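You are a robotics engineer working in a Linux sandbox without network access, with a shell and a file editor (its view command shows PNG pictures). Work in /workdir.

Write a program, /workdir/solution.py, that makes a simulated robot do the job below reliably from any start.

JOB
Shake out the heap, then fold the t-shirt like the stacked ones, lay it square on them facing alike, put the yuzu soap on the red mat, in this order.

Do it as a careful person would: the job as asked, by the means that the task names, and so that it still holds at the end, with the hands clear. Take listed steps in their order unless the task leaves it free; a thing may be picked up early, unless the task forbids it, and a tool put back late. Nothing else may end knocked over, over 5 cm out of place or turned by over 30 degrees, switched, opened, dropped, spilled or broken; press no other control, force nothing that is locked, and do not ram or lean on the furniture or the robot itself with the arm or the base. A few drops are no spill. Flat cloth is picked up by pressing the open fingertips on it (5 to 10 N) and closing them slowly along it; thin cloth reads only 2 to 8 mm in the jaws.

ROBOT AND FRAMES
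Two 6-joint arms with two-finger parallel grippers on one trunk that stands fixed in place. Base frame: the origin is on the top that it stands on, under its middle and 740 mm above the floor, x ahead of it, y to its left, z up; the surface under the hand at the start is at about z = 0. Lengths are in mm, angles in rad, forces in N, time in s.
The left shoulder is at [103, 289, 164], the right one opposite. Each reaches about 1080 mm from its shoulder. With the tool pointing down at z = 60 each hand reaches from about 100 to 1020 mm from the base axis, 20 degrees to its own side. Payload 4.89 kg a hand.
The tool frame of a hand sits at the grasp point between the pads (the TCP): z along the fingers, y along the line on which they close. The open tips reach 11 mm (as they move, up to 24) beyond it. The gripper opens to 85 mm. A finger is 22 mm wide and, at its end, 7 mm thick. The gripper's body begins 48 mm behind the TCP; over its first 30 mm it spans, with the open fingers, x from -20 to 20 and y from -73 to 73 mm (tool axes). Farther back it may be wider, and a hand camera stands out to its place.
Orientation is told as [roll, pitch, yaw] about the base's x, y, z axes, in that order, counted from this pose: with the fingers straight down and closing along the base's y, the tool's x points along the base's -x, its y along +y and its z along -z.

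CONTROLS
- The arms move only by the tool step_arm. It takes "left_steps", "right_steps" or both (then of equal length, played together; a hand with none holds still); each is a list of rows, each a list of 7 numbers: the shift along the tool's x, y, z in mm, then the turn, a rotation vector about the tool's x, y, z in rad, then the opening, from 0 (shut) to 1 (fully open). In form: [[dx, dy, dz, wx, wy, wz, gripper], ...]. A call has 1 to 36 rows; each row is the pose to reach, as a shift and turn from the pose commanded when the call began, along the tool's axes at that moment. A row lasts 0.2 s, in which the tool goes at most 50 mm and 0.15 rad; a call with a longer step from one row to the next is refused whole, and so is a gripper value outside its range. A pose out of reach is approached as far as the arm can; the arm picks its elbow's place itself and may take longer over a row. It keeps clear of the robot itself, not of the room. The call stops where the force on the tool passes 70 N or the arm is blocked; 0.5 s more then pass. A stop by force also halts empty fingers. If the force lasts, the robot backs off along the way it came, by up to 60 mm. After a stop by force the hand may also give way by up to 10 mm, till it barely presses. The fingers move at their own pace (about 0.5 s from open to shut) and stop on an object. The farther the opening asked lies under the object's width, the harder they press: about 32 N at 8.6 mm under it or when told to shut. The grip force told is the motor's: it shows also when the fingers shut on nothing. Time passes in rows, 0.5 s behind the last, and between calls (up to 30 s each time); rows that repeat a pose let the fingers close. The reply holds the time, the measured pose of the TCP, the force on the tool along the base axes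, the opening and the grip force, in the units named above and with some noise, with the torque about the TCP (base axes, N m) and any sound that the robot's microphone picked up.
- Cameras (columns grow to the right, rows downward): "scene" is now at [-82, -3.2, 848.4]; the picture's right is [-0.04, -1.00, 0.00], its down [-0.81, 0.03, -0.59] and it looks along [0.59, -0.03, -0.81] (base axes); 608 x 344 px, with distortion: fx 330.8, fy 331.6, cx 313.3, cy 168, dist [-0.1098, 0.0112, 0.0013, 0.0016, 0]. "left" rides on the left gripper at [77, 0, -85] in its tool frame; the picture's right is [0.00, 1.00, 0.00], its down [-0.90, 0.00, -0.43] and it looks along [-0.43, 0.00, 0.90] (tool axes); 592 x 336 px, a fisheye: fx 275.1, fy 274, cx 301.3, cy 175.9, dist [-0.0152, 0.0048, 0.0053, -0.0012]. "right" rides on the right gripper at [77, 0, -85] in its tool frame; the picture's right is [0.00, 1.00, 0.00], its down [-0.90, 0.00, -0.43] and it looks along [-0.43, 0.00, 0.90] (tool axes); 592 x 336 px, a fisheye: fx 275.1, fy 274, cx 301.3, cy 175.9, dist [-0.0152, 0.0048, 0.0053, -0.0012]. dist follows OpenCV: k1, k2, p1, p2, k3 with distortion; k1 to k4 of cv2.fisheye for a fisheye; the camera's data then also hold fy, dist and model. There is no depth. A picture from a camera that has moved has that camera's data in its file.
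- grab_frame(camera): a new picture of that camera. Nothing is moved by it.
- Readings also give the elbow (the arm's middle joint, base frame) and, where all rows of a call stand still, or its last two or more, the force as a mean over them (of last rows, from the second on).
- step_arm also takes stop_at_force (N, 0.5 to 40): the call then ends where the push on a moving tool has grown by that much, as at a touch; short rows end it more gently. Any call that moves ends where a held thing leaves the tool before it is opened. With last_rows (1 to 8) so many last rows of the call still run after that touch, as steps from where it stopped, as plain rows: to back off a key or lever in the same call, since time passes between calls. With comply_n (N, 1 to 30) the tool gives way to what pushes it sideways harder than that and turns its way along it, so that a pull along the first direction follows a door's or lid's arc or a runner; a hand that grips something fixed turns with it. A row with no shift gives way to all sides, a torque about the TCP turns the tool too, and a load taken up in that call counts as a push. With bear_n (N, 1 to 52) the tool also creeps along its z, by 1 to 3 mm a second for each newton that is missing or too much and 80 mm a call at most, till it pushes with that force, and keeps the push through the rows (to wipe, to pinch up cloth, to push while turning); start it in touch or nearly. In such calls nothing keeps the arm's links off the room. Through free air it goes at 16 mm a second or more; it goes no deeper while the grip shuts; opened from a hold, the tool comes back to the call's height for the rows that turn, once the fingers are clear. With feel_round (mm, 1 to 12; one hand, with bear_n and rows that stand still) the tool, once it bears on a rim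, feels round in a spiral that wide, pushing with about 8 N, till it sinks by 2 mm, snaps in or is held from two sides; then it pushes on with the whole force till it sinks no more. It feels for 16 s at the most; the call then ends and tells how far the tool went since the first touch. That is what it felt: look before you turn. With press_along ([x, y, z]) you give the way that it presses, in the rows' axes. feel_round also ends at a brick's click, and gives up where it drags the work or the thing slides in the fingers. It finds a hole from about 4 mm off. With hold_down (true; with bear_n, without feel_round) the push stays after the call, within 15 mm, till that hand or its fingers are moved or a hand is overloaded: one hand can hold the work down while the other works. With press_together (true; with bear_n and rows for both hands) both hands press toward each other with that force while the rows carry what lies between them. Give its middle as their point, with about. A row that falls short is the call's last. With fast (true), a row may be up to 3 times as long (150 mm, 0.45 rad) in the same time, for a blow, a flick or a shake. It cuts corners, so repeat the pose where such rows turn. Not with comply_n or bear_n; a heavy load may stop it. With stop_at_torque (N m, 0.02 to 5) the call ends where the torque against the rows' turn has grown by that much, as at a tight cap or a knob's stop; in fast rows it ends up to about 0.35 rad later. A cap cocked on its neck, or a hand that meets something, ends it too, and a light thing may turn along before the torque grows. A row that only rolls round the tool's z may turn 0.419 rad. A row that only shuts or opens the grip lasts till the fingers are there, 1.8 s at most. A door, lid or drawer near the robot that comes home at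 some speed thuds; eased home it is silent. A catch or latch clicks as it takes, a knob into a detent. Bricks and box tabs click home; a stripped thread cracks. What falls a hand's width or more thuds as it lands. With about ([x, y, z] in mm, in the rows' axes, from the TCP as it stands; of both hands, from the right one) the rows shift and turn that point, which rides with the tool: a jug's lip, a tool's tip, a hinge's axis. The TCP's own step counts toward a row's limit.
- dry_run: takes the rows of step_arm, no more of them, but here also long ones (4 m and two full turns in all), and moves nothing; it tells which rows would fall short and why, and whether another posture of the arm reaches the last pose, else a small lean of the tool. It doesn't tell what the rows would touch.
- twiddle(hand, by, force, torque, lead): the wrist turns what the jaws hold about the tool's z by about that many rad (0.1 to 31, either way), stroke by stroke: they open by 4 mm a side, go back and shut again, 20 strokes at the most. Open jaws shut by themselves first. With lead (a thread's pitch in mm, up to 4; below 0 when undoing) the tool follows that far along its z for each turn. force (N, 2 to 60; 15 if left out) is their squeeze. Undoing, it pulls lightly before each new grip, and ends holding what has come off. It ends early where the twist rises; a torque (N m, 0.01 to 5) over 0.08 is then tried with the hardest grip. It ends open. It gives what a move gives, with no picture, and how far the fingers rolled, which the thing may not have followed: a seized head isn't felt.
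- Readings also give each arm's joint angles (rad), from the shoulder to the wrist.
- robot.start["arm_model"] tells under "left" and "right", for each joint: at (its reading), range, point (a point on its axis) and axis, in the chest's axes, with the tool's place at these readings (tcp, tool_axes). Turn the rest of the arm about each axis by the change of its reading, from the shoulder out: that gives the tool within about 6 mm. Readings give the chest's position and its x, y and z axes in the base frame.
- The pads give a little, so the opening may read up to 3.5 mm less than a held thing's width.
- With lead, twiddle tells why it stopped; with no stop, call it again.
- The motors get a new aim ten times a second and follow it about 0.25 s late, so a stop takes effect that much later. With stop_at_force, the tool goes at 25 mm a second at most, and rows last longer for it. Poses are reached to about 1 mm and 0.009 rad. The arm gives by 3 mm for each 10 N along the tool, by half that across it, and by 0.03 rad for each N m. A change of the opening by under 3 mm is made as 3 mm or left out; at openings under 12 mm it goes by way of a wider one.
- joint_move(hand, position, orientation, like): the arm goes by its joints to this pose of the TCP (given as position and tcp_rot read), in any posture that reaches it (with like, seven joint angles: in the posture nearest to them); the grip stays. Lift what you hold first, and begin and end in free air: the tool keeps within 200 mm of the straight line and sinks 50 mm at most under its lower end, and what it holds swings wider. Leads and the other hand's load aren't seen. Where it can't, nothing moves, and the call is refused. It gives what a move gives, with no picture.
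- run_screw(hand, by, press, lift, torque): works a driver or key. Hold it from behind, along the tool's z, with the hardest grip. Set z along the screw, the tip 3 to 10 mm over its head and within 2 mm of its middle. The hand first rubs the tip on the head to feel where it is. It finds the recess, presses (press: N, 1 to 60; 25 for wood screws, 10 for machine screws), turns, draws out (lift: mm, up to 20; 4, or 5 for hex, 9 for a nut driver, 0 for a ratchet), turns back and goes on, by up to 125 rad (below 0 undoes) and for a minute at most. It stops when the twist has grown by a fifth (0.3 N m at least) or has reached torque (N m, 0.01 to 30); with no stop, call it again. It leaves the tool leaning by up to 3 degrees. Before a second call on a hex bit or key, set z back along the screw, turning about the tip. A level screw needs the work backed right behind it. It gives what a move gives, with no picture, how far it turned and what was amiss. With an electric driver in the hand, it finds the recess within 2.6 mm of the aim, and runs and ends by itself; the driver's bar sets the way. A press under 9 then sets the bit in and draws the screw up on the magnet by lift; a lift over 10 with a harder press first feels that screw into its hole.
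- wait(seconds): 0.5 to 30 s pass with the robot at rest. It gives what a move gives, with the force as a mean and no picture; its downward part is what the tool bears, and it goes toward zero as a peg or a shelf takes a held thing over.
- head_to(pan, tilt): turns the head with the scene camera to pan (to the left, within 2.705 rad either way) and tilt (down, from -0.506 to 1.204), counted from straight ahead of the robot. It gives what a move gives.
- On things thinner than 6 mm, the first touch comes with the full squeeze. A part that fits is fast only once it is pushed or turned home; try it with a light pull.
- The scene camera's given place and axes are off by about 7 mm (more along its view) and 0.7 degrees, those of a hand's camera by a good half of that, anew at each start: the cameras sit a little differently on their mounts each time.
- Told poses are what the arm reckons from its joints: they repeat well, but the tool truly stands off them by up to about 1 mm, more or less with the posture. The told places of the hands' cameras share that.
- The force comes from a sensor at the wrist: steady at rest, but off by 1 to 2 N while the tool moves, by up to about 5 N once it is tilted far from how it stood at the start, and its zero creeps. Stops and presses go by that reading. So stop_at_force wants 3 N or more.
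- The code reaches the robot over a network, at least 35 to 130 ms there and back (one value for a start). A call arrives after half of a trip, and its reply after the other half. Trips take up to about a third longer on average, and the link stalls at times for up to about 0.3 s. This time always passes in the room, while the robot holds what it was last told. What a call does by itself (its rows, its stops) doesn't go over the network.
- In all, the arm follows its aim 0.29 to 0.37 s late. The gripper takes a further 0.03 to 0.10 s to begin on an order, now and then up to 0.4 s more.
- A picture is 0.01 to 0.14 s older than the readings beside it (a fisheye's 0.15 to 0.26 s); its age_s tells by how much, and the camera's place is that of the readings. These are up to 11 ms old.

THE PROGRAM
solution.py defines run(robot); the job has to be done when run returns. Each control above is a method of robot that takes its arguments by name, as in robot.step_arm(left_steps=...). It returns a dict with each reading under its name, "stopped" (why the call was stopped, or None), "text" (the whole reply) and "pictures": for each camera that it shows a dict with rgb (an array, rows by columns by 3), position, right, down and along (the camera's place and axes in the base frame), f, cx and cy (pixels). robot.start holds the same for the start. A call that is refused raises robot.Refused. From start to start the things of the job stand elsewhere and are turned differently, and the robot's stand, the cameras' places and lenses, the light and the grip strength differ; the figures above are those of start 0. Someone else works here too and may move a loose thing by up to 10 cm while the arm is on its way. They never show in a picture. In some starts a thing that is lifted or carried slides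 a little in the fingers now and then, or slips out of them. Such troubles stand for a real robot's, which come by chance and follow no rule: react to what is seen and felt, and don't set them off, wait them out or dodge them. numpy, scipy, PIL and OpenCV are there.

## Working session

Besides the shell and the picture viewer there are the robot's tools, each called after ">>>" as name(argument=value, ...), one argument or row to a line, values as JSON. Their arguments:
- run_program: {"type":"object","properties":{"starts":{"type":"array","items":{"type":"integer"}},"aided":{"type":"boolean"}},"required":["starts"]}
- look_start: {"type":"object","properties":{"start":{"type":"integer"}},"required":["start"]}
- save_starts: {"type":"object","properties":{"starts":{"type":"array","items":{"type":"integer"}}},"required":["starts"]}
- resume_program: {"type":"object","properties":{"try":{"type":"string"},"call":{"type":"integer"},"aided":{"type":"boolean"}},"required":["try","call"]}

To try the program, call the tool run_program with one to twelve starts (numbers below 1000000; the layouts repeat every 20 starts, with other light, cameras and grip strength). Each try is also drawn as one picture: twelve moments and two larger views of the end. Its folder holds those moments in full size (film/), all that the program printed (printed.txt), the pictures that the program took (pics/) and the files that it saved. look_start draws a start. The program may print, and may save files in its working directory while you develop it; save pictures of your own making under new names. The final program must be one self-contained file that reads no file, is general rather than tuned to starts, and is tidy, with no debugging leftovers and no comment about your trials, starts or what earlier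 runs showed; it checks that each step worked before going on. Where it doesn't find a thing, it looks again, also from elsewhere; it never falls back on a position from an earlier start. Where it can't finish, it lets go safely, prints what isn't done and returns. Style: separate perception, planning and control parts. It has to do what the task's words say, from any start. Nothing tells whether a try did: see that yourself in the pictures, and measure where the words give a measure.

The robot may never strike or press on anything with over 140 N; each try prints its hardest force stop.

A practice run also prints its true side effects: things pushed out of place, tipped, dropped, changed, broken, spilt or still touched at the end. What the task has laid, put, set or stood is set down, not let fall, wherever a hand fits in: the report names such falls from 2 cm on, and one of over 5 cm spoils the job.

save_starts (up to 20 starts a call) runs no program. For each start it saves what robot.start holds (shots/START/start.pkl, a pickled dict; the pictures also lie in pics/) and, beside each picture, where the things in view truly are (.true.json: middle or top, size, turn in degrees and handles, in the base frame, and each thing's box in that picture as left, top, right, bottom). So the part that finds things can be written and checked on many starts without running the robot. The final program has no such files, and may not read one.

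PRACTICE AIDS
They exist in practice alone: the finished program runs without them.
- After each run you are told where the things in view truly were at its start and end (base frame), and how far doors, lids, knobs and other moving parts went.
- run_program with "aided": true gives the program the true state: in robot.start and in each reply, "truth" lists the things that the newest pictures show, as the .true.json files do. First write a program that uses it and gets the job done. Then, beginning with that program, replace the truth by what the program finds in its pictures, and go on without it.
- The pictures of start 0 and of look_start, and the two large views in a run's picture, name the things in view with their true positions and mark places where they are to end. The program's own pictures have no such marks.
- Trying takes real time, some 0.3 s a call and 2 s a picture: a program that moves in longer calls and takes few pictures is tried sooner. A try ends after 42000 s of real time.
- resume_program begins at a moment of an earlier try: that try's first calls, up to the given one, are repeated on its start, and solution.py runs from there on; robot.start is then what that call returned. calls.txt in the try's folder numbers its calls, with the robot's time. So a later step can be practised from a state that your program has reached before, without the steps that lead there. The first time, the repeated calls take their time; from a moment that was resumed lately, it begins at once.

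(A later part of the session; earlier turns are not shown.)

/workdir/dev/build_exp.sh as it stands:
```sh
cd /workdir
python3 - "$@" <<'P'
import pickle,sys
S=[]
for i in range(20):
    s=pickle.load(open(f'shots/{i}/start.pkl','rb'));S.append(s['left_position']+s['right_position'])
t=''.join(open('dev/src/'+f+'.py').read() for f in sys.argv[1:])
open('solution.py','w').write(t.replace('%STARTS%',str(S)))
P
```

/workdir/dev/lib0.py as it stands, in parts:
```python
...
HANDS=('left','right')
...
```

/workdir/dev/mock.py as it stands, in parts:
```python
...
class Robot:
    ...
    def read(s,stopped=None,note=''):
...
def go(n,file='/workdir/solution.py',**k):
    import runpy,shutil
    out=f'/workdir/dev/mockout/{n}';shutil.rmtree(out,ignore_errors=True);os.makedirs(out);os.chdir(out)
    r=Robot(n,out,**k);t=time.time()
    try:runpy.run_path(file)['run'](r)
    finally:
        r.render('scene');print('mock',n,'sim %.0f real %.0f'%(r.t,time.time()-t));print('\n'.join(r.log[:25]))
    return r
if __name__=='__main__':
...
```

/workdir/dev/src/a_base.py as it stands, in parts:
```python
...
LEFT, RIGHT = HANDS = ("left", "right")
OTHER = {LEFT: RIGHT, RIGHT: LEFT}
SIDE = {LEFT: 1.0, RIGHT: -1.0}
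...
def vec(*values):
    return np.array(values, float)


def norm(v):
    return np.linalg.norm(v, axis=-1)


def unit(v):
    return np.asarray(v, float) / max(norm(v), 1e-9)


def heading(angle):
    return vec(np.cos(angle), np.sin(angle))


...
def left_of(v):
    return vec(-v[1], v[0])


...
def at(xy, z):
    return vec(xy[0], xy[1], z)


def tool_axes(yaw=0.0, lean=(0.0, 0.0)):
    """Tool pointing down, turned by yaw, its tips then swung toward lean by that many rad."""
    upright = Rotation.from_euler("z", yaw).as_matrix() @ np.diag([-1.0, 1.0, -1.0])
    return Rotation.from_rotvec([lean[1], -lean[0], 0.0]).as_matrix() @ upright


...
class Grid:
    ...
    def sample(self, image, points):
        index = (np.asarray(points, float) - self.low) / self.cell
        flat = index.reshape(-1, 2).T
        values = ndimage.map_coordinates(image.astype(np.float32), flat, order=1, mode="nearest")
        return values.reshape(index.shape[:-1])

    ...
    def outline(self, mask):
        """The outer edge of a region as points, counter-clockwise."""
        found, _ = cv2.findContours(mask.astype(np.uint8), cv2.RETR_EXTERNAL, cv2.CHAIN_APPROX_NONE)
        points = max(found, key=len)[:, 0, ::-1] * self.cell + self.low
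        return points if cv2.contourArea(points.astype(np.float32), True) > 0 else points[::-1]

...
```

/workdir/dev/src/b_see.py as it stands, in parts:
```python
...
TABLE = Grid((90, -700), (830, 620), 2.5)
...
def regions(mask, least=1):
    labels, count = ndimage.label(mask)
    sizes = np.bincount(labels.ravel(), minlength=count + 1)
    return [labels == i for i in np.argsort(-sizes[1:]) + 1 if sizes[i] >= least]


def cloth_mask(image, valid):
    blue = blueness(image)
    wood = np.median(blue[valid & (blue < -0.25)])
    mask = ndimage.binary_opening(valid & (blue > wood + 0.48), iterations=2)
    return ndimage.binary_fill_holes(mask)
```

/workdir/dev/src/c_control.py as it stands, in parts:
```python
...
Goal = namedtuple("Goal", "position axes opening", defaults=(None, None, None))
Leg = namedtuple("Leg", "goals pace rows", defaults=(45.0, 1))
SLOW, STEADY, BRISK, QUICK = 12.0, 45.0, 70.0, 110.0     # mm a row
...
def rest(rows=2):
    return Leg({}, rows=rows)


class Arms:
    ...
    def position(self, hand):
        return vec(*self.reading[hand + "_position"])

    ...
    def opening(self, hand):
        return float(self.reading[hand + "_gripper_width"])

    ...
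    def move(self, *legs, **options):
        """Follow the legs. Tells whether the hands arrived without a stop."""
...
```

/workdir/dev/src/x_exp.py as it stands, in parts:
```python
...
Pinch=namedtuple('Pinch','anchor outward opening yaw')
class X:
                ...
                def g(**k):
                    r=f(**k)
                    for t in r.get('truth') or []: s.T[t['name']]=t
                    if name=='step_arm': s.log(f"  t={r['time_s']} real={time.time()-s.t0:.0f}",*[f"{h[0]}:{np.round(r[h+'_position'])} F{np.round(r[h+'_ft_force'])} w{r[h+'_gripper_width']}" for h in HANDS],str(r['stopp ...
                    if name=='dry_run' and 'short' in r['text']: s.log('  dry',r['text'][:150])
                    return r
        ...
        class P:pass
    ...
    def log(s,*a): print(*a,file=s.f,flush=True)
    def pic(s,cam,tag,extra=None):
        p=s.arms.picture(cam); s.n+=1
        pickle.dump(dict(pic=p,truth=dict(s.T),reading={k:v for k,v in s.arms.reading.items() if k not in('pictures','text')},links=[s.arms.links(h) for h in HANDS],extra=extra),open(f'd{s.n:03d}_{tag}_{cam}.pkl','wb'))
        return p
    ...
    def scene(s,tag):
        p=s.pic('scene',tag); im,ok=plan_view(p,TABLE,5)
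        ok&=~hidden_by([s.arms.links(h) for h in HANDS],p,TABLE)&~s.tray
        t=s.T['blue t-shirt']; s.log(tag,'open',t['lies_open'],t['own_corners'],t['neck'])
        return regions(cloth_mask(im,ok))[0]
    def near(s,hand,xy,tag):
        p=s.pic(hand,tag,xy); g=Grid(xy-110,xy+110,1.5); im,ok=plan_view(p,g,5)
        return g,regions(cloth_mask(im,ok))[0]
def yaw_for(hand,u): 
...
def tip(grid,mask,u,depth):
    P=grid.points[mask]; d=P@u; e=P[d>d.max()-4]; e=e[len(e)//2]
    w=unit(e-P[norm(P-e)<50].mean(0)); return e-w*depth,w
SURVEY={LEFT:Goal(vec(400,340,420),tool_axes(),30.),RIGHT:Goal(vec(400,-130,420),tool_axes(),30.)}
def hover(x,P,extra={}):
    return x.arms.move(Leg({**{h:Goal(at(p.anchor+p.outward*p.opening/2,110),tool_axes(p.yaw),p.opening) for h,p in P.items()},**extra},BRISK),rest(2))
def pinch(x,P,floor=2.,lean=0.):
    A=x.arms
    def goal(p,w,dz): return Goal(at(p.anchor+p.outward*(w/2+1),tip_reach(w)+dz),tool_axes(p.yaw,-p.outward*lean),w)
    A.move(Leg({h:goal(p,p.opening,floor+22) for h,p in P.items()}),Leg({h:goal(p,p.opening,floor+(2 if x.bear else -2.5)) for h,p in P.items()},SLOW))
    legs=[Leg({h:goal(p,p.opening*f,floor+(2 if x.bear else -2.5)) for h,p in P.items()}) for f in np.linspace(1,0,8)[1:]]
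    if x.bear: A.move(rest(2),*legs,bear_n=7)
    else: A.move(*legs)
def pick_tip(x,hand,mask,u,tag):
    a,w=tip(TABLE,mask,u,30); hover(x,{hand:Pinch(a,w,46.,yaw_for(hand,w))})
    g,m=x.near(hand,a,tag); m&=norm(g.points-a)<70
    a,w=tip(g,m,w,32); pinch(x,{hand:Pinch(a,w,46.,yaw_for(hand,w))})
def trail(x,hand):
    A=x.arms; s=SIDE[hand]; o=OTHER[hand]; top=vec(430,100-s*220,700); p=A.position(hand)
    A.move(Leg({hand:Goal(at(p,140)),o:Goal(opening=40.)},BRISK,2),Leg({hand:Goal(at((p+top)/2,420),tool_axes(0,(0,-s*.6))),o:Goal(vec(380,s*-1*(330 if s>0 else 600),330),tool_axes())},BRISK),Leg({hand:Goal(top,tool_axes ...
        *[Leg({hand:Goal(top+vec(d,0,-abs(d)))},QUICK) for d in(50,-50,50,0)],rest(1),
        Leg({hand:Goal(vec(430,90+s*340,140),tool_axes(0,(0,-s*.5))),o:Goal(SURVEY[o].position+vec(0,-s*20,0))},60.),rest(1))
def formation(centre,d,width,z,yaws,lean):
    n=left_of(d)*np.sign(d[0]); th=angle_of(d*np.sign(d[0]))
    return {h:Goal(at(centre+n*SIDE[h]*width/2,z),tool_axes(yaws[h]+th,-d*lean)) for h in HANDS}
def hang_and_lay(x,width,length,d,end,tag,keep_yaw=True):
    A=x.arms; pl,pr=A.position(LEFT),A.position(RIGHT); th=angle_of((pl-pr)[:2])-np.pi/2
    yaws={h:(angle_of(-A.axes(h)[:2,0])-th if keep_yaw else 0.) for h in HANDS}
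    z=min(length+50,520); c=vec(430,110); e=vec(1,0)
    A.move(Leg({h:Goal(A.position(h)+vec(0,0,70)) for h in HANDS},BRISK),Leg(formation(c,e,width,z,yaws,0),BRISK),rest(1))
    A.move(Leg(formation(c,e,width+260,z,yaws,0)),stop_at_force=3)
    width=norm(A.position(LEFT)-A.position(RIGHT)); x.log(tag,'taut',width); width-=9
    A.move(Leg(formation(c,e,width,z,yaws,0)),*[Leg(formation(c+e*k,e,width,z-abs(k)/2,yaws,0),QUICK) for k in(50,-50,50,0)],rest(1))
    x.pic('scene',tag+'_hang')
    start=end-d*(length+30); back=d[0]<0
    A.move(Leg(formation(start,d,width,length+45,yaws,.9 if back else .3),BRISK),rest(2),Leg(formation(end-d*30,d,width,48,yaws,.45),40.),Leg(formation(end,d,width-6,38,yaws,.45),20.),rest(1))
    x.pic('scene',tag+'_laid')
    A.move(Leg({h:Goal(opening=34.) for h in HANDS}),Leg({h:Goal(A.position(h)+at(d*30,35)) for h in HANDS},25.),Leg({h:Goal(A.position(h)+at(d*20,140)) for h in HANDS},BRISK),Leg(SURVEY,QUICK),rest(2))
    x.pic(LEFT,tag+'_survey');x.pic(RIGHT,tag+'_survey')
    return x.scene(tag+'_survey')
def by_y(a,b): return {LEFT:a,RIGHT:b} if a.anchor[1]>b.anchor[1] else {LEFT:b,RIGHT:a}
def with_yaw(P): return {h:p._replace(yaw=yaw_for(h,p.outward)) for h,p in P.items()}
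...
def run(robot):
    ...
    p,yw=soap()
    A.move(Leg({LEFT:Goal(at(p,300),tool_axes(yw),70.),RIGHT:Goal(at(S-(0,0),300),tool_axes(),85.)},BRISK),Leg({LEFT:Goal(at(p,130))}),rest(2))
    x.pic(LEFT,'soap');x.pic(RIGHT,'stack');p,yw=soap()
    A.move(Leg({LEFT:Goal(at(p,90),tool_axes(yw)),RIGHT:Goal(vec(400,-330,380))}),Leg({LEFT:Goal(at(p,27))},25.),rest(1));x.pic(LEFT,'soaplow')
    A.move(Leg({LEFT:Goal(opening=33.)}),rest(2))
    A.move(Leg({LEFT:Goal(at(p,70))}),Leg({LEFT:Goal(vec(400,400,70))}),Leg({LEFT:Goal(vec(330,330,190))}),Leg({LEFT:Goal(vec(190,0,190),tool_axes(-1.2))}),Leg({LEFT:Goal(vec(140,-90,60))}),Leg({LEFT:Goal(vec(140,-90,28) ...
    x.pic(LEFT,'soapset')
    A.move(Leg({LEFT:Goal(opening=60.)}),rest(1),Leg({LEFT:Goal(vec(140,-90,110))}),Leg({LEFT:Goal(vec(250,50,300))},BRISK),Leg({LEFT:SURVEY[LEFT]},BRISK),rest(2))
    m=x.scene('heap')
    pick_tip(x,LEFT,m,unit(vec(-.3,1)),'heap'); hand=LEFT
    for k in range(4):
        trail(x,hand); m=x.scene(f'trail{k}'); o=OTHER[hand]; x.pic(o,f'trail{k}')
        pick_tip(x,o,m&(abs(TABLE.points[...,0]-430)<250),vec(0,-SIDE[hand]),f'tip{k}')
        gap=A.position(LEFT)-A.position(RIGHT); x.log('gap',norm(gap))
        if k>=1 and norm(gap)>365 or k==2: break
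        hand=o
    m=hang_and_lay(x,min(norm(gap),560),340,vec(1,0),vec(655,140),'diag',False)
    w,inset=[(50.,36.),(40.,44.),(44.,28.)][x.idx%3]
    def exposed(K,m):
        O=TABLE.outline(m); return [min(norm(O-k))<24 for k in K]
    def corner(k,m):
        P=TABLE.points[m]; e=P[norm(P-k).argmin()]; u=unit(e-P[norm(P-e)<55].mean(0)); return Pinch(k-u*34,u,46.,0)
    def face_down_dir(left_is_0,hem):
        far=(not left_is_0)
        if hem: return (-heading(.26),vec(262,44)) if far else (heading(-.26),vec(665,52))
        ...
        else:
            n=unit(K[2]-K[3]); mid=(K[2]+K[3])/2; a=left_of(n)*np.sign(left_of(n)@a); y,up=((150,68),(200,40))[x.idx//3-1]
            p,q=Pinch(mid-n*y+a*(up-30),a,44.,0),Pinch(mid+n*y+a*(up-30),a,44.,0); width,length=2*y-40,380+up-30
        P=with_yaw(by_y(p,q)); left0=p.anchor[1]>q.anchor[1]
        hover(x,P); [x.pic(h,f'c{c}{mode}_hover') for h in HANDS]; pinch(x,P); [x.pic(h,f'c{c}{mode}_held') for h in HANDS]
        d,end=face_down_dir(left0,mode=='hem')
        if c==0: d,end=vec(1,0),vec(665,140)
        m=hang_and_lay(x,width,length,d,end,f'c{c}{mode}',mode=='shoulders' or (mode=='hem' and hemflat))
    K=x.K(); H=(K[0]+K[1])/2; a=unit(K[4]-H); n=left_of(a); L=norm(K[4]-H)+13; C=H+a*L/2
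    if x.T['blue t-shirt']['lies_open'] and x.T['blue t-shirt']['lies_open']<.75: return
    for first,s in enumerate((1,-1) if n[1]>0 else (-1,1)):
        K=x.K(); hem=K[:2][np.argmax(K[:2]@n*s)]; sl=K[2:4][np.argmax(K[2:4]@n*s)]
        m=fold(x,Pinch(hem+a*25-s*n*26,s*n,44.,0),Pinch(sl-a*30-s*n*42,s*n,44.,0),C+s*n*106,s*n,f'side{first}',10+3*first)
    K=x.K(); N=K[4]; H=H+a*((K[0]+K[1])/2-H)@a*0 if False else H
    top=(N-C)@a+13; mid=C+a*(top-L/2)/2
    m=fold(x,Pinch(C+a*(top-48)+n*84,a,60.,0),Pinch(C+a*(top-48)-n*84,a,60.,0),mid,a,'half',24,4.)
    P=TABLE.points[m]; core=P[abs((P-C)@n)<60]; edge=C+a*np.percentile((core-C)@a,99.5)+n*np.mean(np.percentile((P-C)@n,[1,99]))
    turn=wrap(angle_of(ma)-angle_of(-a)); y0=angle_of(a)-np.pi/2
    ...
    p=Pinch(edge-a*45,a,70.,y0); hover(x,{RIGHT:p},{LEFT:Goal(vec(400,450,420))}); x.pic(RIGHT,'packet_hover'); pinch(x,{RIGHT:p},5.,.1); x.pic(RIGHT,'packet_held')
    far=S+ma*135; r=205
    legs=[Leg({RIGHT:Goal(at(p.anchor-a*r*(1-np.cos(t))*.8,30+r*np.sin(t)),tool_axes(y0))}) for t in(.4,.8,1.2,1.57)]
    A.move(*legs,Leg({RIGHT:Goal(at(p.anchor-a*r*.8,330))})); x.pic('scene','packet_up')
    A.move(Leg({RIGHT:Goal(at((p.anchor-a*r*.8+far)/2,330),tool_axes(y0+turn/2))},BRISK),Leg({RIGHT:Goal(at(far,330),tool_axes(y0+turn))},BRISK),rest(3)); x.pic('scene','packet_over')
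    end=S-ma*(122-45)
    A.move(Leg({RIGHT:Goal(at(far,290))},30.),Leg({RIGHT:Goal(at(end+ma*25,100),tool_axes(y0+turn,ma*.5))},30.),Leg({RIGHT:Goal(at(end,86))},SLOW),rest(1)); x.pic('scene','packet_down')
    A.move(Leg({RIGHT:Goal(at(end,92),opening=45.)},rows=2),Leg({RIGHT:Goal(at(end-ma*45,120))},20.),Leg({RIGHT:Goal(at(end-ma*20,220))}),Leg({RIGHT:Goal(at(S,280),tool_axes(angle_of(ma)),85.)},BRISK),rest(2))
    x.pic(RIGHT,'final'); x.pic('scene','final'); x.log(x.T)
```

View /workdir/runs/004_start0/film.png

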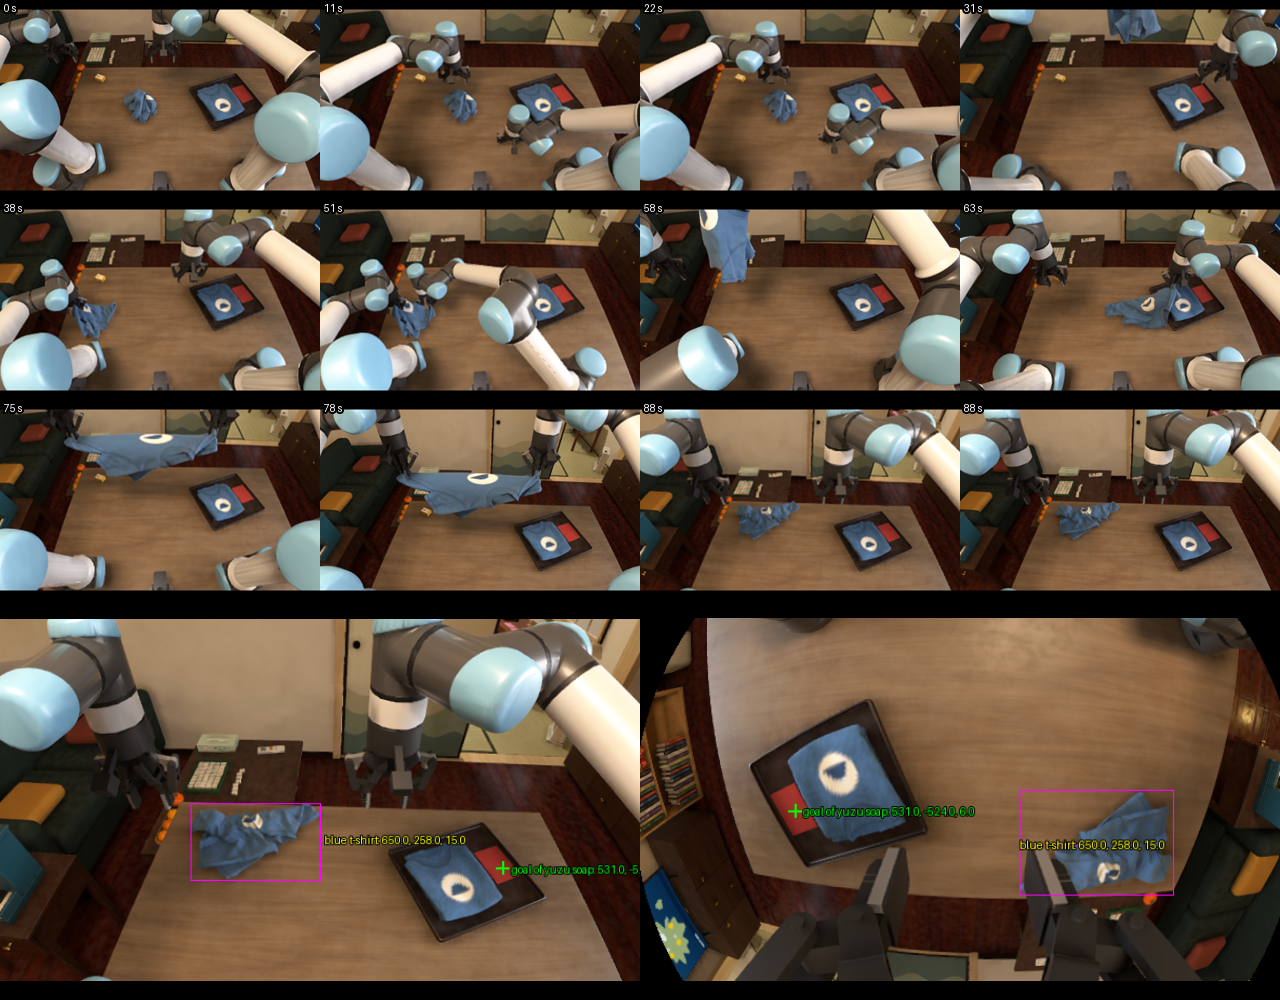

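View /workdir/runs/004_start8/film.png

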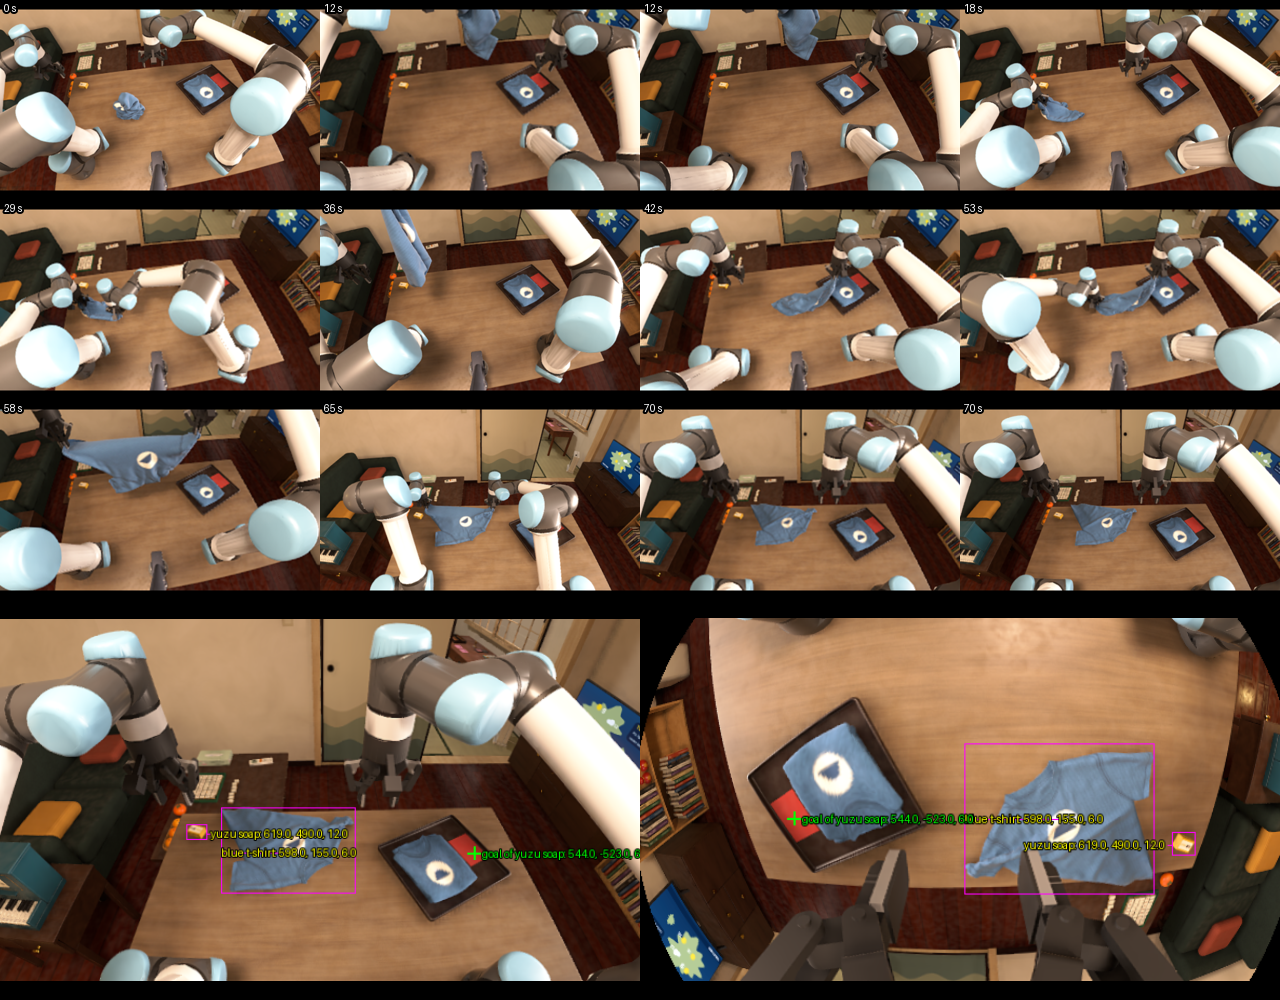

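```bash
cd /workdir/dev; python3 - <<'P'
s=open('src/x_exp.py').read()
s=s.replace("""        return regions(cloth_mask(im,ok))[0]
    def near""","""        r=regions(cloth_mask(im,ok),200); return r[0] if r else None
    def near""")
s=s.replace("""        return g,regions(cloth_mask(im,ok))[0]""","""        r=regions(cloth_mask(im,ok&(TABLE.sample(s.tray,g.points)<.5)),100); return g,(r[0] if r else None)""")
s=s.replace("""    g,m=x.near(hand,a,tag); m&=norm(g.points-a)<70
    a,w=tip(g,m,w,32); pinch""","""    g,m=x.near(hand,a,tag)
    if m is not None and (m&(norm(g.points-a)<70)).sum()>100: a,w=tip(g,m&(norm(g.points-a)<70),w,32)
    pinch""")
s=s.replace("Leg({hand:Goal(vec(430,90+s*340,140),","Leg({hand:Goal(vec(430,430,140) if s>0 else vec(430,-170,190),")
s=s.replace("o:Goal(SURVEY[o].position+vec(0,-s*20,0))},60.),rest(1))","o:Goal(SURVEY[o].position+vec(0,-s*20,0))},60.),rest(1))")
old=s[s.index("    m=x.scene('heap')"):s.index("    m=hang_and_lay(x,min(norm(gap)")]
new='''    m=x.scene('heap'); good=0
    pick_tip(x,LEFT,m,unit(vec(-.3,1)),'heap'); hand=LEFT
    for k in range(6):
        trail(x,hand); m=x.scene(f'trail{k}'); o=OTHER[hand]; x.pic(o,f'trail{k}'); u=vec(0,-SIDE[hand])
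        if m is not None: m=m&(abs(TABLE.points[...,0]-430)<250)
        if A.opening(hand)<1.5 or m is None or not m.any() or norm(tip(TABLE,m,u,30)[0]-A.position(hand)[:2])<205:
            x.log('SHORT HANG',A.opening(hand))
            A.move(Leg({o:Goal(vec(380,SIDE[o]*450,380))},BRISK),Leg({hand:Goal(vec(430,150,70),tool_axes())}),Leg({hand:Goal(vec(430,150,80),opening=50.)},rows=2),Leg({hand:Goal(vec(430,150,220))},BRISK),Leg(SURVEY,BRISK),rest(2))
            m=x.scene(f'drop{k}'); hand=LEFT; P=TABLE.points[m]; c=P.mean(0); Q=P[P[:,1]>c[1]-20]; good=0
            pick_tip(x,LEFT,m,unit(Q[norm(Q-c).argmax()]-c),f'again{k}'); continue
        pick_tip(x,o,m,u,f'tip{k}'); good+=1
        gap=A.position(LEFT)-A.position(RIGHT); x.log('gap',norm(gap))
        if A.opening(o)<1.5: x.log('MISSED'); good-=1; continue
        if good>=2 and norm(gap)>345 or good>=3: break
        hand=o
'''
s=s.replace(old,new)
open('src/x_exp.py','w').write(s)
P
bash build_exp.sh a_base b_see c_control x_exp; (python3 mock.py 0 1 2 3 4 5 > m0.txt 2>&1 &  python3 mock.py 6 7 8 9 10 11 > m1.txt 2>&1; wait); cat m0.txt m1.txt | cut -c1-200
```

```text
mock 0 sim 194 real 28
CLEARANCE -3 {'left': [380.0, 600.0, 330.0], 'right': [430.0, 320.0, 700.0]} t=43
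TENSION 32 t=118
TENSION 39 t=118
TENSION 47 t=118
TENSION 54 t=118
TENSION 62 t=119
TENSION 69 t=119
TENSION 69 t=119
TENSION 78 t=120
TENSION 71 t=121
TENSION 71 t=121
TENSION 71 t=121
TENSION 71 t=121
TENSION 71 t=121
TENSION 71 t=122
TENSION 70 t=122
TENSION 69 t=123
TENSION 69 t=123
TENSION 70 t=123
TENSION 71 t=123
TENSION 71 t=123
TENSION 71 t=124
TENSION 71 t=124
TENSION 71 t=124
TENSION 71 t=124
mock 1 sim 209 real 28
CLEARANCE -3 {'left': [380.0, 600.0, 330.0], 'right': [430.0, 320.0, 700.0]} t=62
TENSION 34 t=135
TENSION 45 t=136
TENSION 56 t=136
TENSION 56 t=136
TENSION 64 t=137
TENSION 57 t=138
TENSION 57 t=138
TENSION 57 t=138
TENSION 57 t=138
TENSION 57 t=138
TENSION 57 t=139
TENSION 55 t=139
TENSION 54 t=140
TENSION 54 t=140
TENSION 55 t=140
TENSION 57 t=140
TENSION 57 t=140
TENSION 57 t=141
TENSION 57 t=141
TENSION 57 t=141
TENSION 57 t=141
TENSION 57 t=141
TENSION 57 t=142
TENSION 57 t=142
mock 2 sim 273 real 36
CLEARANCE -3 {'left': [380.0, 600.0, 330.0], 'right': [430.0, 320.0, 700.0]} t=83
SHORT right [610. 308. 110.] 160 t=118
SHORT right [610. 308. 110.] 8 t=119
SHORT right [610. 308. 110.] 120 t=119
CLEARANCE -200 {'left': [660.0, 368.0, 110.0], 'right': [573.0, 271.0, -2.0]} t=119
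CLEARANCE -200 {'left': [660.0, 369.0, 78.0], 'right': [599.0, 297.0, 51.0]} t=121
SHORT right [625. 307.  24.] 20 t=122
SHORT right [629. 307.  24.] 16 t=122
SHORT right [632. 307.  23.] 7 t=123
CLEARANCE -200 {'left': [660.0, 362.0, 22.0], 'right': [616.0, 307.0, 22.0]} t=123
SHORT right [613. 288.  42.] 43 t=124
TENSION 150 t=124
TENSION 29 t=124
TENSION 42 t=124
TENSION 57 t=124
TENSION 73 t=124
TENSION 90 t=125
TENSION 108 t=125
TENSION 126 t=125
TENSION 145 t=125
TENSION 163 t=125
TENSION 163 t=126
CLEARANCE -200 {'left': [659.0, 346.0, 93.0], 'right': [548.0, 227.0, -101.0]} t=126
TENSION 172 t=126
TENSION 165 t=127
mock 3 sim 217 real 29
CLEARANCE -3 {'left': [380.0, 600.0, 330.0], 'right': [430.0, 320.0, 700.0]} t=64
CLEARANCE -3 {'left': [380.0, 600.0, 330.0], 'right': [430.0, 320.0, 700.0]} t=69
TENSION 30 t=100
mock 4 sim 225 real 28
CLEARANCE -3 {'left': [380.0, 600.0, 330.0], 'right': [430.0, 320.0, 700.0]} t=61
TENSION 25 t=99
TENSION 26 t=101
TENSION 32 t=101
TENSION 41 t=102
TENSION 52 t=102
TENSION 64 t=102
TENSION 64 t=102
TENSION 72 t=103
TENSION 65 t=104
TENSION 65 t=104
TENSION 65 t=104
TENSION 65 t=104
TENSION 65 t=105
TENSION 65 t=105
TENSION 65 t=106
TENSION 65 t=106
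TENSION 65 t=106
TENSION 65 t=106
TENSION 65 t=107
TENSION 65 t=107
TENSION 65 t=107
TENSION 65 t=107
TENSION 65 t=107
TENSION 65 t=108
mock 5 sim 229 real 35
CLEARANCE -3 {'left': [380.0, 600.0, 330.0], 'right': [430.0, 320.0, 700.0]} t=43
CLEARANCE -40 {'left': [553.0, 369.0, 110.0], 'right': [533.0, 321.0, 110.0]} t=80
CLEARANCE -40 {'left': [553.0, 369.0, 78.0], 'right': [532.0, 321.0, 78.0]} t=81
CLEARANCE -51 {'left': [566.0, 351.0, 24.0], 'right': [554.0, 316.0, 24.0]} t=84
TENSION 39 t=85
TENSION 62 t=85
TENSION 86 t=86
TENSION 109 t=86
TENSION 133 t=86
TENSION 156 t=86
TENSION 156 t=86
CLEARANCE -51 {'left': [566.0, 351.0, 94.0], 'right': [554.0, 316.0, 94.0]} t=87
TENSION 165 t=87
TENSION 158 t=88
TENSION 158 t=88
TENSION 158 t=88
TENSION 158 t=89
TENSION 158 t=89
TENSION 158 t=89
TENSION 158 t=90
TENSION 158 t=90
TENSION 158 t=90
TENSION 158 t=91
TENSION 158 t=91
TENSION 158 t=91
mock 6 sim 206 real 31
CLEARANCE -3 {'left': [380.0, 600.0, 330.0], 'right': [430.0, 320.0, 700.0]} t=43
SHORT left [370. 339.  76.] 12 t=126
SHORT left [343. 347.  48.] 65 t=126
SHORT left [328. 349.  43.] 79 t=126
SHORT left [314. 351.  38.] 74 t=126
SHORT left [314. 351.  38.] 74 t=127
CLEARANCE -200 {'left': [378.0, 343.0, 84.0], 'right': [262.0, -69.0, 76.0]} t=127
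SHORT left [301. 374. 144.] 23 t=128
SHORT left [306. 373. 196.] 9 t=128
CLEARANCE -200 {'left': [330.0, 367.0, 109.0], 'right': [206.0, -51.0, 38.0]} t=130
SHORT left [463. 253. 253.] 13 t=132
SHORT left [479. 231. 212.] 49 t=132
SHORT left [495. 209. 170.] 87 t=132
CLEARANCE -60 {'left': [471.0, 238.0, 260.0], 'right': [336.0, 279.0, 212.0]} t=133
SHORT left [486. 217. 207.] 50 t=133
SHORT left [490. 213. 158.] 100 t=133
SHORT left [495. 209. 110.] 150 t=134
SHORT left [495. 209. 110.] 150 t=134
SHORT left [495. 209. 110.] 150 t=134
CLEARANCE -27 {'left': [471.0, 230.0, 257.0], 'right': [323.0, 361.0, 110.0]} t=134
SHORT left [476. 226. 215.] 43 t=135
SHORT left [481. 222. 172.] 87 t=135
SHORT left [486. 218. 130.] 130 t=135
SHORT left [490. 214.  88.] 174 t=136
SHORT left [495. 210.  46.] 217 t=136
mock 7 sim 213 real 31
CLEARANCE -3 {'left': [380.0, 600.0, 330.0], 'right': [430.0, 320.0, 700.0]} t=44
TENSION 31 t=88
CLEARANCE -200 {'left': [622.0, 362.0, 110.0], 'right': [631.0, 280.0, 110.0]} t=101
CLEARANCE -22 {'left': [622.0, 362.0, 78.0], 'right': [630.0, 280.0, 78.0]} t=102
CLEARANCE -200 {'left': [628.0, 344.0, 24.0], 'right': [650.0, 281.0, 24.0]} t=105
SHORT right [653. 282.  94.] 142 t=106
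TENSION 42 t=106
TENSION 63 t=107
TENSION 84 t=107
TENSION 105 t=107
TENSION 126 t=107
TENSION 126 t=107
CLEARANCE -200 {'left': [629.0, 341.0, 94.0], 'right': [619.0, 251.0, 16.0]} t=108
TENSION 134 t=108
TENSION 127 t=109
TENSION 127 t=109
TENSION 127 t=109
TENSION 127 t=110
TENSION 127 t=110
TENSION 127 t=110
TENSION 126 t=111
TENSION 125 t=111
TENSION 126 t=111
TENSION 127 t=111
TENSION 127 t=112
mock 8 sim 215 real 30
CLEARANCE -3 {'left': [380.0, 600.0, 330.0], 'right': [430.0, 320.0, 700.0]} t=43
SHORT left [368. 331.  76.] 13 t=138
SHORT left [341. 338.  48.] 66 t=138
TENSION 28 t=138
SHORT left [326. 340.  43.] 82 t=139
TENSION 29 t=139
SHORT left [311. 343.  38.] 78 t=139
SHORT left [311. 343.  38.] 78 t=139
CLEARANCE -200 {'left': [376.0, 334.0, 85.0], 'right': [264.0, -61.0, 76.0]} t=139
SHORT left [300. 366. 148.] 17 t=140
SHORT left [305. 364. 200.] 8 t=140
SHORT left [310. 363. 253.] 0 t=141
SHORT left [325. 359. 281.] 0 t=141
SHORT left [340. 355. 308.] 0 t=141
CLEARANCE -200 {'left': [329.0, 358.0, 113.0], 'right': [209.0, -43.0, 38.0]} t=142
CLEARANCE -16 {'left': [653.0, 240.0, 170.0], 'right': [354.0, 389.0, 170.0]} t=145
SHORT left [653. 240. 110.] 64 t=146
SHORT left [653. 240. 110.] 64 t=146
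SHORT left [653. 240. 110.] 64 t=146
SHORT left [652. 241. 132.] 51 t=147
SHORT left [653. 241.  89.] 103 t=147
SHORT left [653. 241.  46.] 156 t=148
SHORT left [653. 241.  37.] 168 t=148
SHORT left [653. 241.  29.] 180 t=148
SHORT left [653. 241.  21.] 192 t=148
mock 9 sim 217 real 29
CLEARANCE -3 {'left': [380.0, 600.0, 330.0], 'right': [430.0, 320.0, 700.0]} t=67
mock 10 sim 205 real 29
CLEARANCE -3 {'left': [380.0, 600.0, 330.0], 'right': [430.0, 320.0, 700.0]} t=61
TENSION 27 t=110
TENSION 27 t=110
TENSION 36 t=111
TENSION 28 t=112
TENSION 28 t=112
TENSION 28 t=112
TENSION 28 t=113
TENSION 28 t=113
TENSION 28 t=113
TENSION 27 t=114
TENSION 26 t=114
TENSION 26 t=114
TENSION 27 t=115
TENSION 28 t=115
TENSION 28 t=115
TENSION 28 t=115
TENSION 28 t=115
TENSION 28 t=116
TENSION 28 t=116
TENSION 28 t=116
TENSION 28 t=116
TENSION 28 t=116
TENSION 28 t=117
TENSION 28 t=117
mock 11 sim 232 real 35
CLEARANCE -3 {'left': [380.0, 600.0, 330.0], 'right': [430.0, 320.0, 700.0]} t=64
CLEARANCE -57 {'left': [655.0, 368.0, 110.0], 'right': [527.0, 329.0, 110.0]} t=101
CLEARANCE -56 {'left': [654.0, 368.0, 78.0], 'right': [526.0, 330.0, 78.0]} t=102
CLEARANCE -61 {'left': [662.0, 347.0, 24.0], 'right': [542.0, 314.0, 24.0]} t=105
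TENSION 31 t=107
TENSION 31 t=107
CLEARANCE -61 {'left': [662.0, 347.0, 94.0], 'right': [542.0, 314.0, 94.0]} t=108
TENSION 39 t=108
TENSION 32 t=109
TENSION 32 t=109
TENSION 32 t=109
TENSION 32 t=110
TENSION 32 t=110
TENSION 32 t=110
TENSION 32 t=111
TENSION 32 t=111
TENSION 32 t=111
TENSION 32 t=112
TENSION 32 t=112
TENSION 32 t=112
TENSION 32 t=112
TENSION 32 t=112
TENSION 32 t=113
TENSION 32 t=113
TENSION 32 t=113
```

```bash
cd /workdir/dev; python3 - <<'P'
s=open('src/x_exp.py').read()
s=s.replace("(330 if s>0 else 600),330)","(330 if s>0 else 610),300)")
s=s.replace("""    z=min(length+50,520); c=vec(430,110); e=vec(1,0)
""","""    z=min(length+50,520); c=vec(430,110); e=vec(1,0); width=min(width,max(norm(pl-pr)-12,200))
""")
s=s.replace("formation(c,e,width+260,z,yaws,0)","formation(c,e,min(width+340,640),z,yaws,0)")
a=s.index("    m=x.scene('heap'); good=0"); b=s.index("    K=x.K(); H=(K[0]+K[1])/2; a=unit(K[4]-H)")
new='''    def diagonal(m,tag):
        good=0; P=TABLE.points[m]; c=P.mean(0); Q=P[P[:,1]>c[1]-20]
        pick_tip(x,LEFT,m,unit(Q[norm(Q-c).argmax()]-c),tag+'heap'); hand=LEFT
        for k in range(6):
            trail(x,hand); m=x.scene(f'{tag}trail{k}'); o=OTHER[hand]; x.pic(o,f'{tag}trail{k}'); u=vec(0,-SIDE[hand])
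            if m is not None: m=m&(abs(TABLE.points[...,0]-430)<250)
            if A.opening(hand)<1.5 or m is None or not m.any() or norm(tip(TABLE,m,u,30)[0]-A.position(hand)[:2])<190:
                x.log('SHORT HANG',A.opening(hand))
                A.move(Leg({o:Goal(vec(380,SIDE[o]*450,380))},BRISK),Leg({hand:Goal(vec(430,150,70),tool_axes())}),Leg({hand:Goal(vec(430,150,80),opening=50.)},rows=2),Leg({hand:Goal(vec(430,150,220))},BRISK),Leg(SURVEY,BRISK),rest(2))
                m=x.scene(f'{tag}drop{k}'); hand=LEFT; P=TABLE.points[m]; c=P.mean(0); Q=P[P[:,1]>c[1]-20]; good=0
                pick_tip(x,LEFT,m,unit(Q[norm(Q-c).argmax()]-c),f'{tag}again{k}'); continue
            pick_tip(x,o,m,u,f'{tag}tip{k}'); good+=1
            gap=A.position(LEFT)-A.position(RIGHT); x.log('gap',norm(gap))
            if A.opening(o)<1.5: x.log('MISSED'); good-=1; continue
            if good>=2 and norm(gap)>345 or good>=3: break
            hand=o
        return hang_and_lay(x,560,340,vec(1,0),vec(655,140),tag+'diag',False)
    m=diagonal(x.scene('heap'),'a'); last='diag'
    w,inset=[(50.,36.),(40.,44.),(44.,28.)][x.idx%3]
    def exposed(K,m):
        O=TABLE.outline(m); return [min(norm(O-k))<28 for k in K]
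    def corner(k,m):
        P=TABLE.points[m]; e=P[norm(P-k).argmin()]; u=unit(e-P[norm(P-e)<55].mean(0)); return Pinch(k-u*34,u,46.,0)
    for c in range(4):
        K=x.K(); e=exposed(K,m); x.log('exposed',e); hem=norm(K[0]-K[1]); span=norm(K[2]-K[3])
        a=unit(K[4]-(K[0]+K[1])/2); up=left_of(K[1]-K[0])@a>0
        if last=='hem' and hem>300 and not up and (span>470 or c>=2): break
        if e[0] and e[1] and hem>230 and (last!='hem' or up or span<300): mode='hem'
        elif span>260 and last!='sleeves': mode='sleeves'
        elif hem>200: mode='hem'
        elif c<2: m=diagonal(m,f'b{c}'); last='diag'; continue
        else: return
        x.log('cycle',c,mode,hem,span,up); hemflat=hem>300
        if mode=='hem':
            if hemflat:
                n=unit(K[1]-K[0]); a=left_of(n)*np.sign(left_of(n)@(TABLE.points[m].mean(0)-K[0]))
                p,q=Pinch(K[0]+n*16+a*inset,-a,w,0),Pinch(K[1]-n*16+a*inset,-a,w,0)
            else: p,q=corner(K[0],m),corner(K[1],m)
            width,length=300,450
        else: p,q=corner(K[3],m),corner(K[2],m); width,length=430,370
        P=with_yaw(by_y(p,q)); left0=p.anchor[1]>q.anchor[1]
        hover(x,P); [x.pic(h,f'c{c}{mode}_hover') for h in HANDS]; pinch(x,P); [x.pic(h,f'c{c}{mode}_held') for h in HANDS]
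        d,end=(heading(.26),vec(645,150)) if mode=='sleeves' else (heading(-.26),vec(665,52)) if left0 else (-heading(.26),vec(262,44))
        m=hang_and_lay(x,width,length,d,end,f'c{c}{mode}',mode=='hem' and hemflat); last=mode
    if last!='hem': return
'''
s=s[:a]+new+s[b:]
s=s.replace("if x.T['blue t-shirt']['lies_open'] and x.T['blue t-shirt']['lies_open']<.75: return","if x.T['blue t-shirt']['lies_open'] and x.T['blue t-shirt']['lies_open']<.7: return")
s=s.replace("x.pic(RIGHT,'final'); x.pic('scene','final'); x.log(x.T)","x.pic(RIGHT,'final'); x.pic('scene','final'); x.log(x.T)")
open('src/x_exp.py','w').write(s)
m=open('mock.py').read()
m=m.replace("print('\\n'.join(r.log[:25]))","L=r.log;print('\\n'.join([l for i,l in enumerate(L) if i==0 or l[:5]!=L[i-1][:5] or int(l.split('t=')[1])-int(L[i-1].split('t=')[1])>3][:12]))")
open('mock.py','w').write(m)
P
bash build_exp.sh a_base b_see c_control x_exp; (python3 mock.py 0 1 2 3 4 5 > m0.txt 2>&1 &  python3 mock.py 6 7 8 9 10 11 > m1.txt 2>&1; wait); cat m0.txt m1.txt | cut -c1-200; grep -h -E "cycle|SHORT|MISS|taut|NO OPT" mockout/{0,1,2,3,4,5}/log.txt
```

```text
mock 0 sim 252 real 37
CLEARANCE -3 {'left': [380.0, 610.0, 300.0], 'right': [430.0, 320.0, 700.0]} t=43
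CLEARANCE -200 {'left': [621.0, 320.0, 178.0], 'right': [708.0, -9.0, 178.0]} t=97
CLEARANCE -3 {'left': [380.0, 610.0, 300.0], 'right': [430.0, 320.0, 700.0]} t=123
CLEARANCE -2 {'left': [603.0, 386.0, 178.0], 'right': [726.0, -76.0, 178.0]} t=166
CLEARANCE 1 {'left': [400.0, 450.0, 420.0], 'right': [358.0, -395.0, 120.0]} t=251
mock 1 sim 159 real 24
CLEARANCE -3 {'left': [380.0, 610.0, 300.0], 'right': [430.0, 320.0, 700.0]} t=61
TENSION 34 t=102
mock 2 sim 203 real 28
CLEARANCE -3 {'left': [380.0, 610.0, 300.0], 'right': [430.0, 320.0, 700.0]} t=43
SHORT right [704.   6. 178.] 95 t=117
CLEARANCE -200 {'left': [625.0, 304.0, 178.0], 'right': [696.0, 2.0, 174.0]} t=118
mock 3 sim 156 real 23
CLEARANCE -3 {'left': [380.0, 610.0, 300.0], 'right': [430.0, 320.0, 700.0]} t=68
SHORT right [705.   3. 178.] 53 t=153
CLEARANCE -200 {'left': [624.0, 307.0, 178.0], 'right': [687.0, -4.0, 139.0]} t=155
mock 4 sim 170 real 23
CLEARANCE -3 {'left': [380.0, 610.0, 300.0], 'right': [430.0, 320.0, 700.0]} t=44
CLEARANCE -4 {'left': [606.0, 375.0, 178.0], 'right': [723.0, -65.0, 178.0]} t=87
CLEARANCE 1 {'left': [544.0, -53.0, 57.0], 'right': [399.0, -67.0, 47.0]} t=131
mock 5 sim 169 real 22
CLEARANCE -3 {'left': [380.0, 610.0, 300.0], 'right': [430.0, 320.0, 700.0]} t=43
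CLEARANCE -3 {'left': [605.0, 377.0, 178.0], 'right': [723.0, -67.0, 178.0]} t=86
CLEARANCE -3 {'left': [400.0, 450.0, 420.0], 'right': [389.0, -332.0, 86.0]} t=164
CLEARANCE -3 {'left': [400.0, 450.0, 420.0], 'right': [360.0, -339.0, 111.0]} t=168
mock 6 sim 169 real 22
CLEARANCE -3 {'left': [380.0, 610.0, 300.0], 'right': [430.0, 320.0, 700.0]} t=43
CLEARANCE -3 {'left': [605.0, 378.0, 178.0], 'right': [724.0, -68.0, 178.0]} t=87
mock 7 sim 180 real 26
CLEARANCE -3 {'left': [380.0, 610.0, 300.0], 'right': [430.0, 320.0, 700.0]} t=44
SHORT left [815. 163. 116.] 129 t=142
CLEARANCE -200 {'left': [815.0, 163.0, 64.0], 'right': [664.0, -47.0, 64.0]} t=144
SHORT right [ 354. -384.   95.] 6 t=174
CLEARANCE -200 {'left': [400.0, 450.0, 420.0], 'right': [362.0, -382.0, 100.0]} t=174
SHORT right [ 339. -389.   97.] 7 t=175
CLEARANCE -200 {'left': [400.0, 450.0, 420.0], 'right': [341.0, -391.0, 104.0]} t=179
mock 8 sim 201 real 32
CLEARANCE -3 {'left': [380.0, 610.0, 300.0], 'right': [430.0, 320.0, 700.0]} t=62
CLEARANCE -3 {'left': [380.0, 610.0, 300.0], 'right': [430.0, 320.0, 700.0]} t=122
CLEARANCE -200 {'left': [618.0, 328.0, 178.0], 'right': [710.0, -18.0, 178.0]} t=179
mock 9 sim 280 real 42
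CLEARANCE -3 {'left': [380.0, 610.0, 300.0], 'right': [430.0, 320.0, 700.0]} t=64
CLEARANCE -3 {'left': [380.0, 610.0, 300.0], 'right': [430.0, 320.0, 700.0]} t=146
CLEARANCE -200 {'left': [618.0, 328.0, 178.0], 'right': [710.0, -18.0, 178.0]} t=190
TENSION 25 t=222
SHORT left [754. -29. 159.] 182 t=222
CLEARANCE -23 {'left': [605.0, 47.0, 86.0], 'right': [329.0, 59.0, 70.0]} t=224
SHORT left [609.  34.  96.] 16 t=225
CLEARANCE -11 {'left': [594.0, 33.0, 85.0], 'right': [371.0, 14.0, 113.0]} t=228
CLEARANCE 3 {'left': [374.0, 237.0, 39.0], 'right': [273.0, 14.0, 39.0]} t=240
mock 10 sim 254 real 36
CLEARANCE -3 {'left': [380.0, 610.0, 300.0], 'right': [430.0, 320.0, 700.0]} t=101
CLEARANCE -12 {'left': [616.0, 338.0, 178.0], 'right': [713.0, -27.0, 178.0]} t=168
SHORT right [722. 214. 170.] 85 t=193
CLEARANCE -200 {'left': [410.0, 325.0, 170.0], 'right': [619.0, 141.0, 29.0]} t=193
SHORT right [687. 190.  83.] 168 t=194
CLEARANCE -200 {'left': [410.0, 325.0, 150.0], 'right': [653.0, 165.0, 56.0]} t=194
PRESS right 74 t=195
CLEARANCE -200 {'left': [410.0, 326.0, 89.0], 'right': [684.0, 188.0, -1.0]} t=196
mock 11 sim 245 real 35
TENSION 87 t=36
CLEARANCE -3 {'left': [380.0, 610.0, 300.0], 'right': [430.0, 320.0, 700.0]} t=44
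CLEARANCE -3 {'left': [380.0, 610.0, 300.0], 'right': [430.0, 320.0, 700.0]} t=75
TENSION 58 t=102
TENSION 36 t=123
SHORT right [706.  -2. 178.] 18 t=136
CLEARANCE -200 {'left': [623.0, 312.0, 178.0], 'right': [700.0, -4.0, 161.0]} t=137
PRESS left 103 t=190
CLEARANCE -52 {'left': [453.0, -146.0, 113.0], 'right': [689.0, 77.0, 55.0]} t=190
PRESS left 97 t=191
CLEARANCE -35 {'left': [450.0, -238.0, 166.0], 'right': [688.0, 26.0, 166.0]} t=194
SHORT right [777.  30. 298.] 175 t=231
adiag taut 436.5510668814532
cycle 0 sleeves 167.20047846821492 378.02116342871597 False
c0sleeves taut 355.38252351387797
b1diag taut 532.6021268697755
cycle 2 sleeves 258.8628980754098 493.85220461186566 False
c2sleeves taut 492.95057182694825
cycle 3 hem 339.8896879871468 517.8493989568782 False
c3hem taut 317.1396879871468
SHORT HANG 5.0
adiag taut 518.0963060465755
cycle 0 hem 273.82110948573705 373.32157719585405 True
c0hem taut 255.30057800196266
cycle 1 hem 289.1712295509358 237.1855813492886 False
c1hem taut 259.17139014357605
cycle 2 hem 269.1059270993487 150.23315213360866 False
c2hem taut 253.12499999999997
adiag taut 473.1264170936859
cycle 0 hem 319.1269339933563 463.59680758176063 False
c0hem taut 307.00193399335626
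cycle 1 sleeves 328.09297462761987 341.71625656383395 False
c1sleeves taut 323.9637107461333
cycle 2 hem 350.96011169362254 474.8020640224724 False
c2hem taut 321.25
SHORT HANG 5.0
adiag taut 500.2098182045787
cycle 0 hem 285.0350855596553 466.31534394656154 False
c0hem taut 271.9705069884751
cycle 1 hem 243.11519903124116 197.9898987322333 False
c1hem taut 247.4546602697845
cycle 2 sleeves 264.2820463065927 330.26050323948823 False
c2sleeves taut 330.2513464629206
adiag taut 505.67511865224037
cycle 0 sleeves 347.92240514229604 493.65980188789933 False
c0sleeves taut 470.6642648787472
cycle 1 hem 330.9153970428091 531.8966064941569 False
c1hem taut 308.1653970428091
adiag taut 479.34566569294503
cycle 0 sleeves 301.01494979485653 470.15316653192923 True
c0sleeves taut 474.09258874543144
cycle 1 hem 302.9075766632456 511.5593807174295 True
c1hem taut 280.15757666324555
```

```bash
cd /workdir/dev; python3 - <<'P'
s=open('src/x_exp.py').read()
s=s.replace("(heading(.26),vec(645,150))","(heading(.2),vec(640,130))")
s=s.replace("Leg({h:Goal(A.position(h)+at(d*20,140)) for h in HANDS},BRISK),Leg(SURVEY,QUICK)","Leg({h:Goal(A.position(h)+at(d*10,120),tool_axes(yaws[h])) for h in HANDS},BRISK),Leg(SURVEY,QUICK)")
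open('src/x_exp.py','w').write(s)
P
bash build_exp.sh a_base b_see c_control x_exp; (python3 mock.py 4 > m0.txt 2>&1 &  python3 mock.py 2 > m1.txt 2>&1; wait); cat m0.txt m1.txt | cut -c1-200
```

```text
mock 4 sim 172 real 22
CLEARANCE -3 {'left': [380.0, 610.0, 300.0], 'right': [430.0, 320.0, 700.0]} t=44
mock 2 sim 204 real 26
CLEARANCE -3 {'left': [380.0, 610.0, 300.0], 'right': [430.0, 320.0, 700.0]} t=43
```

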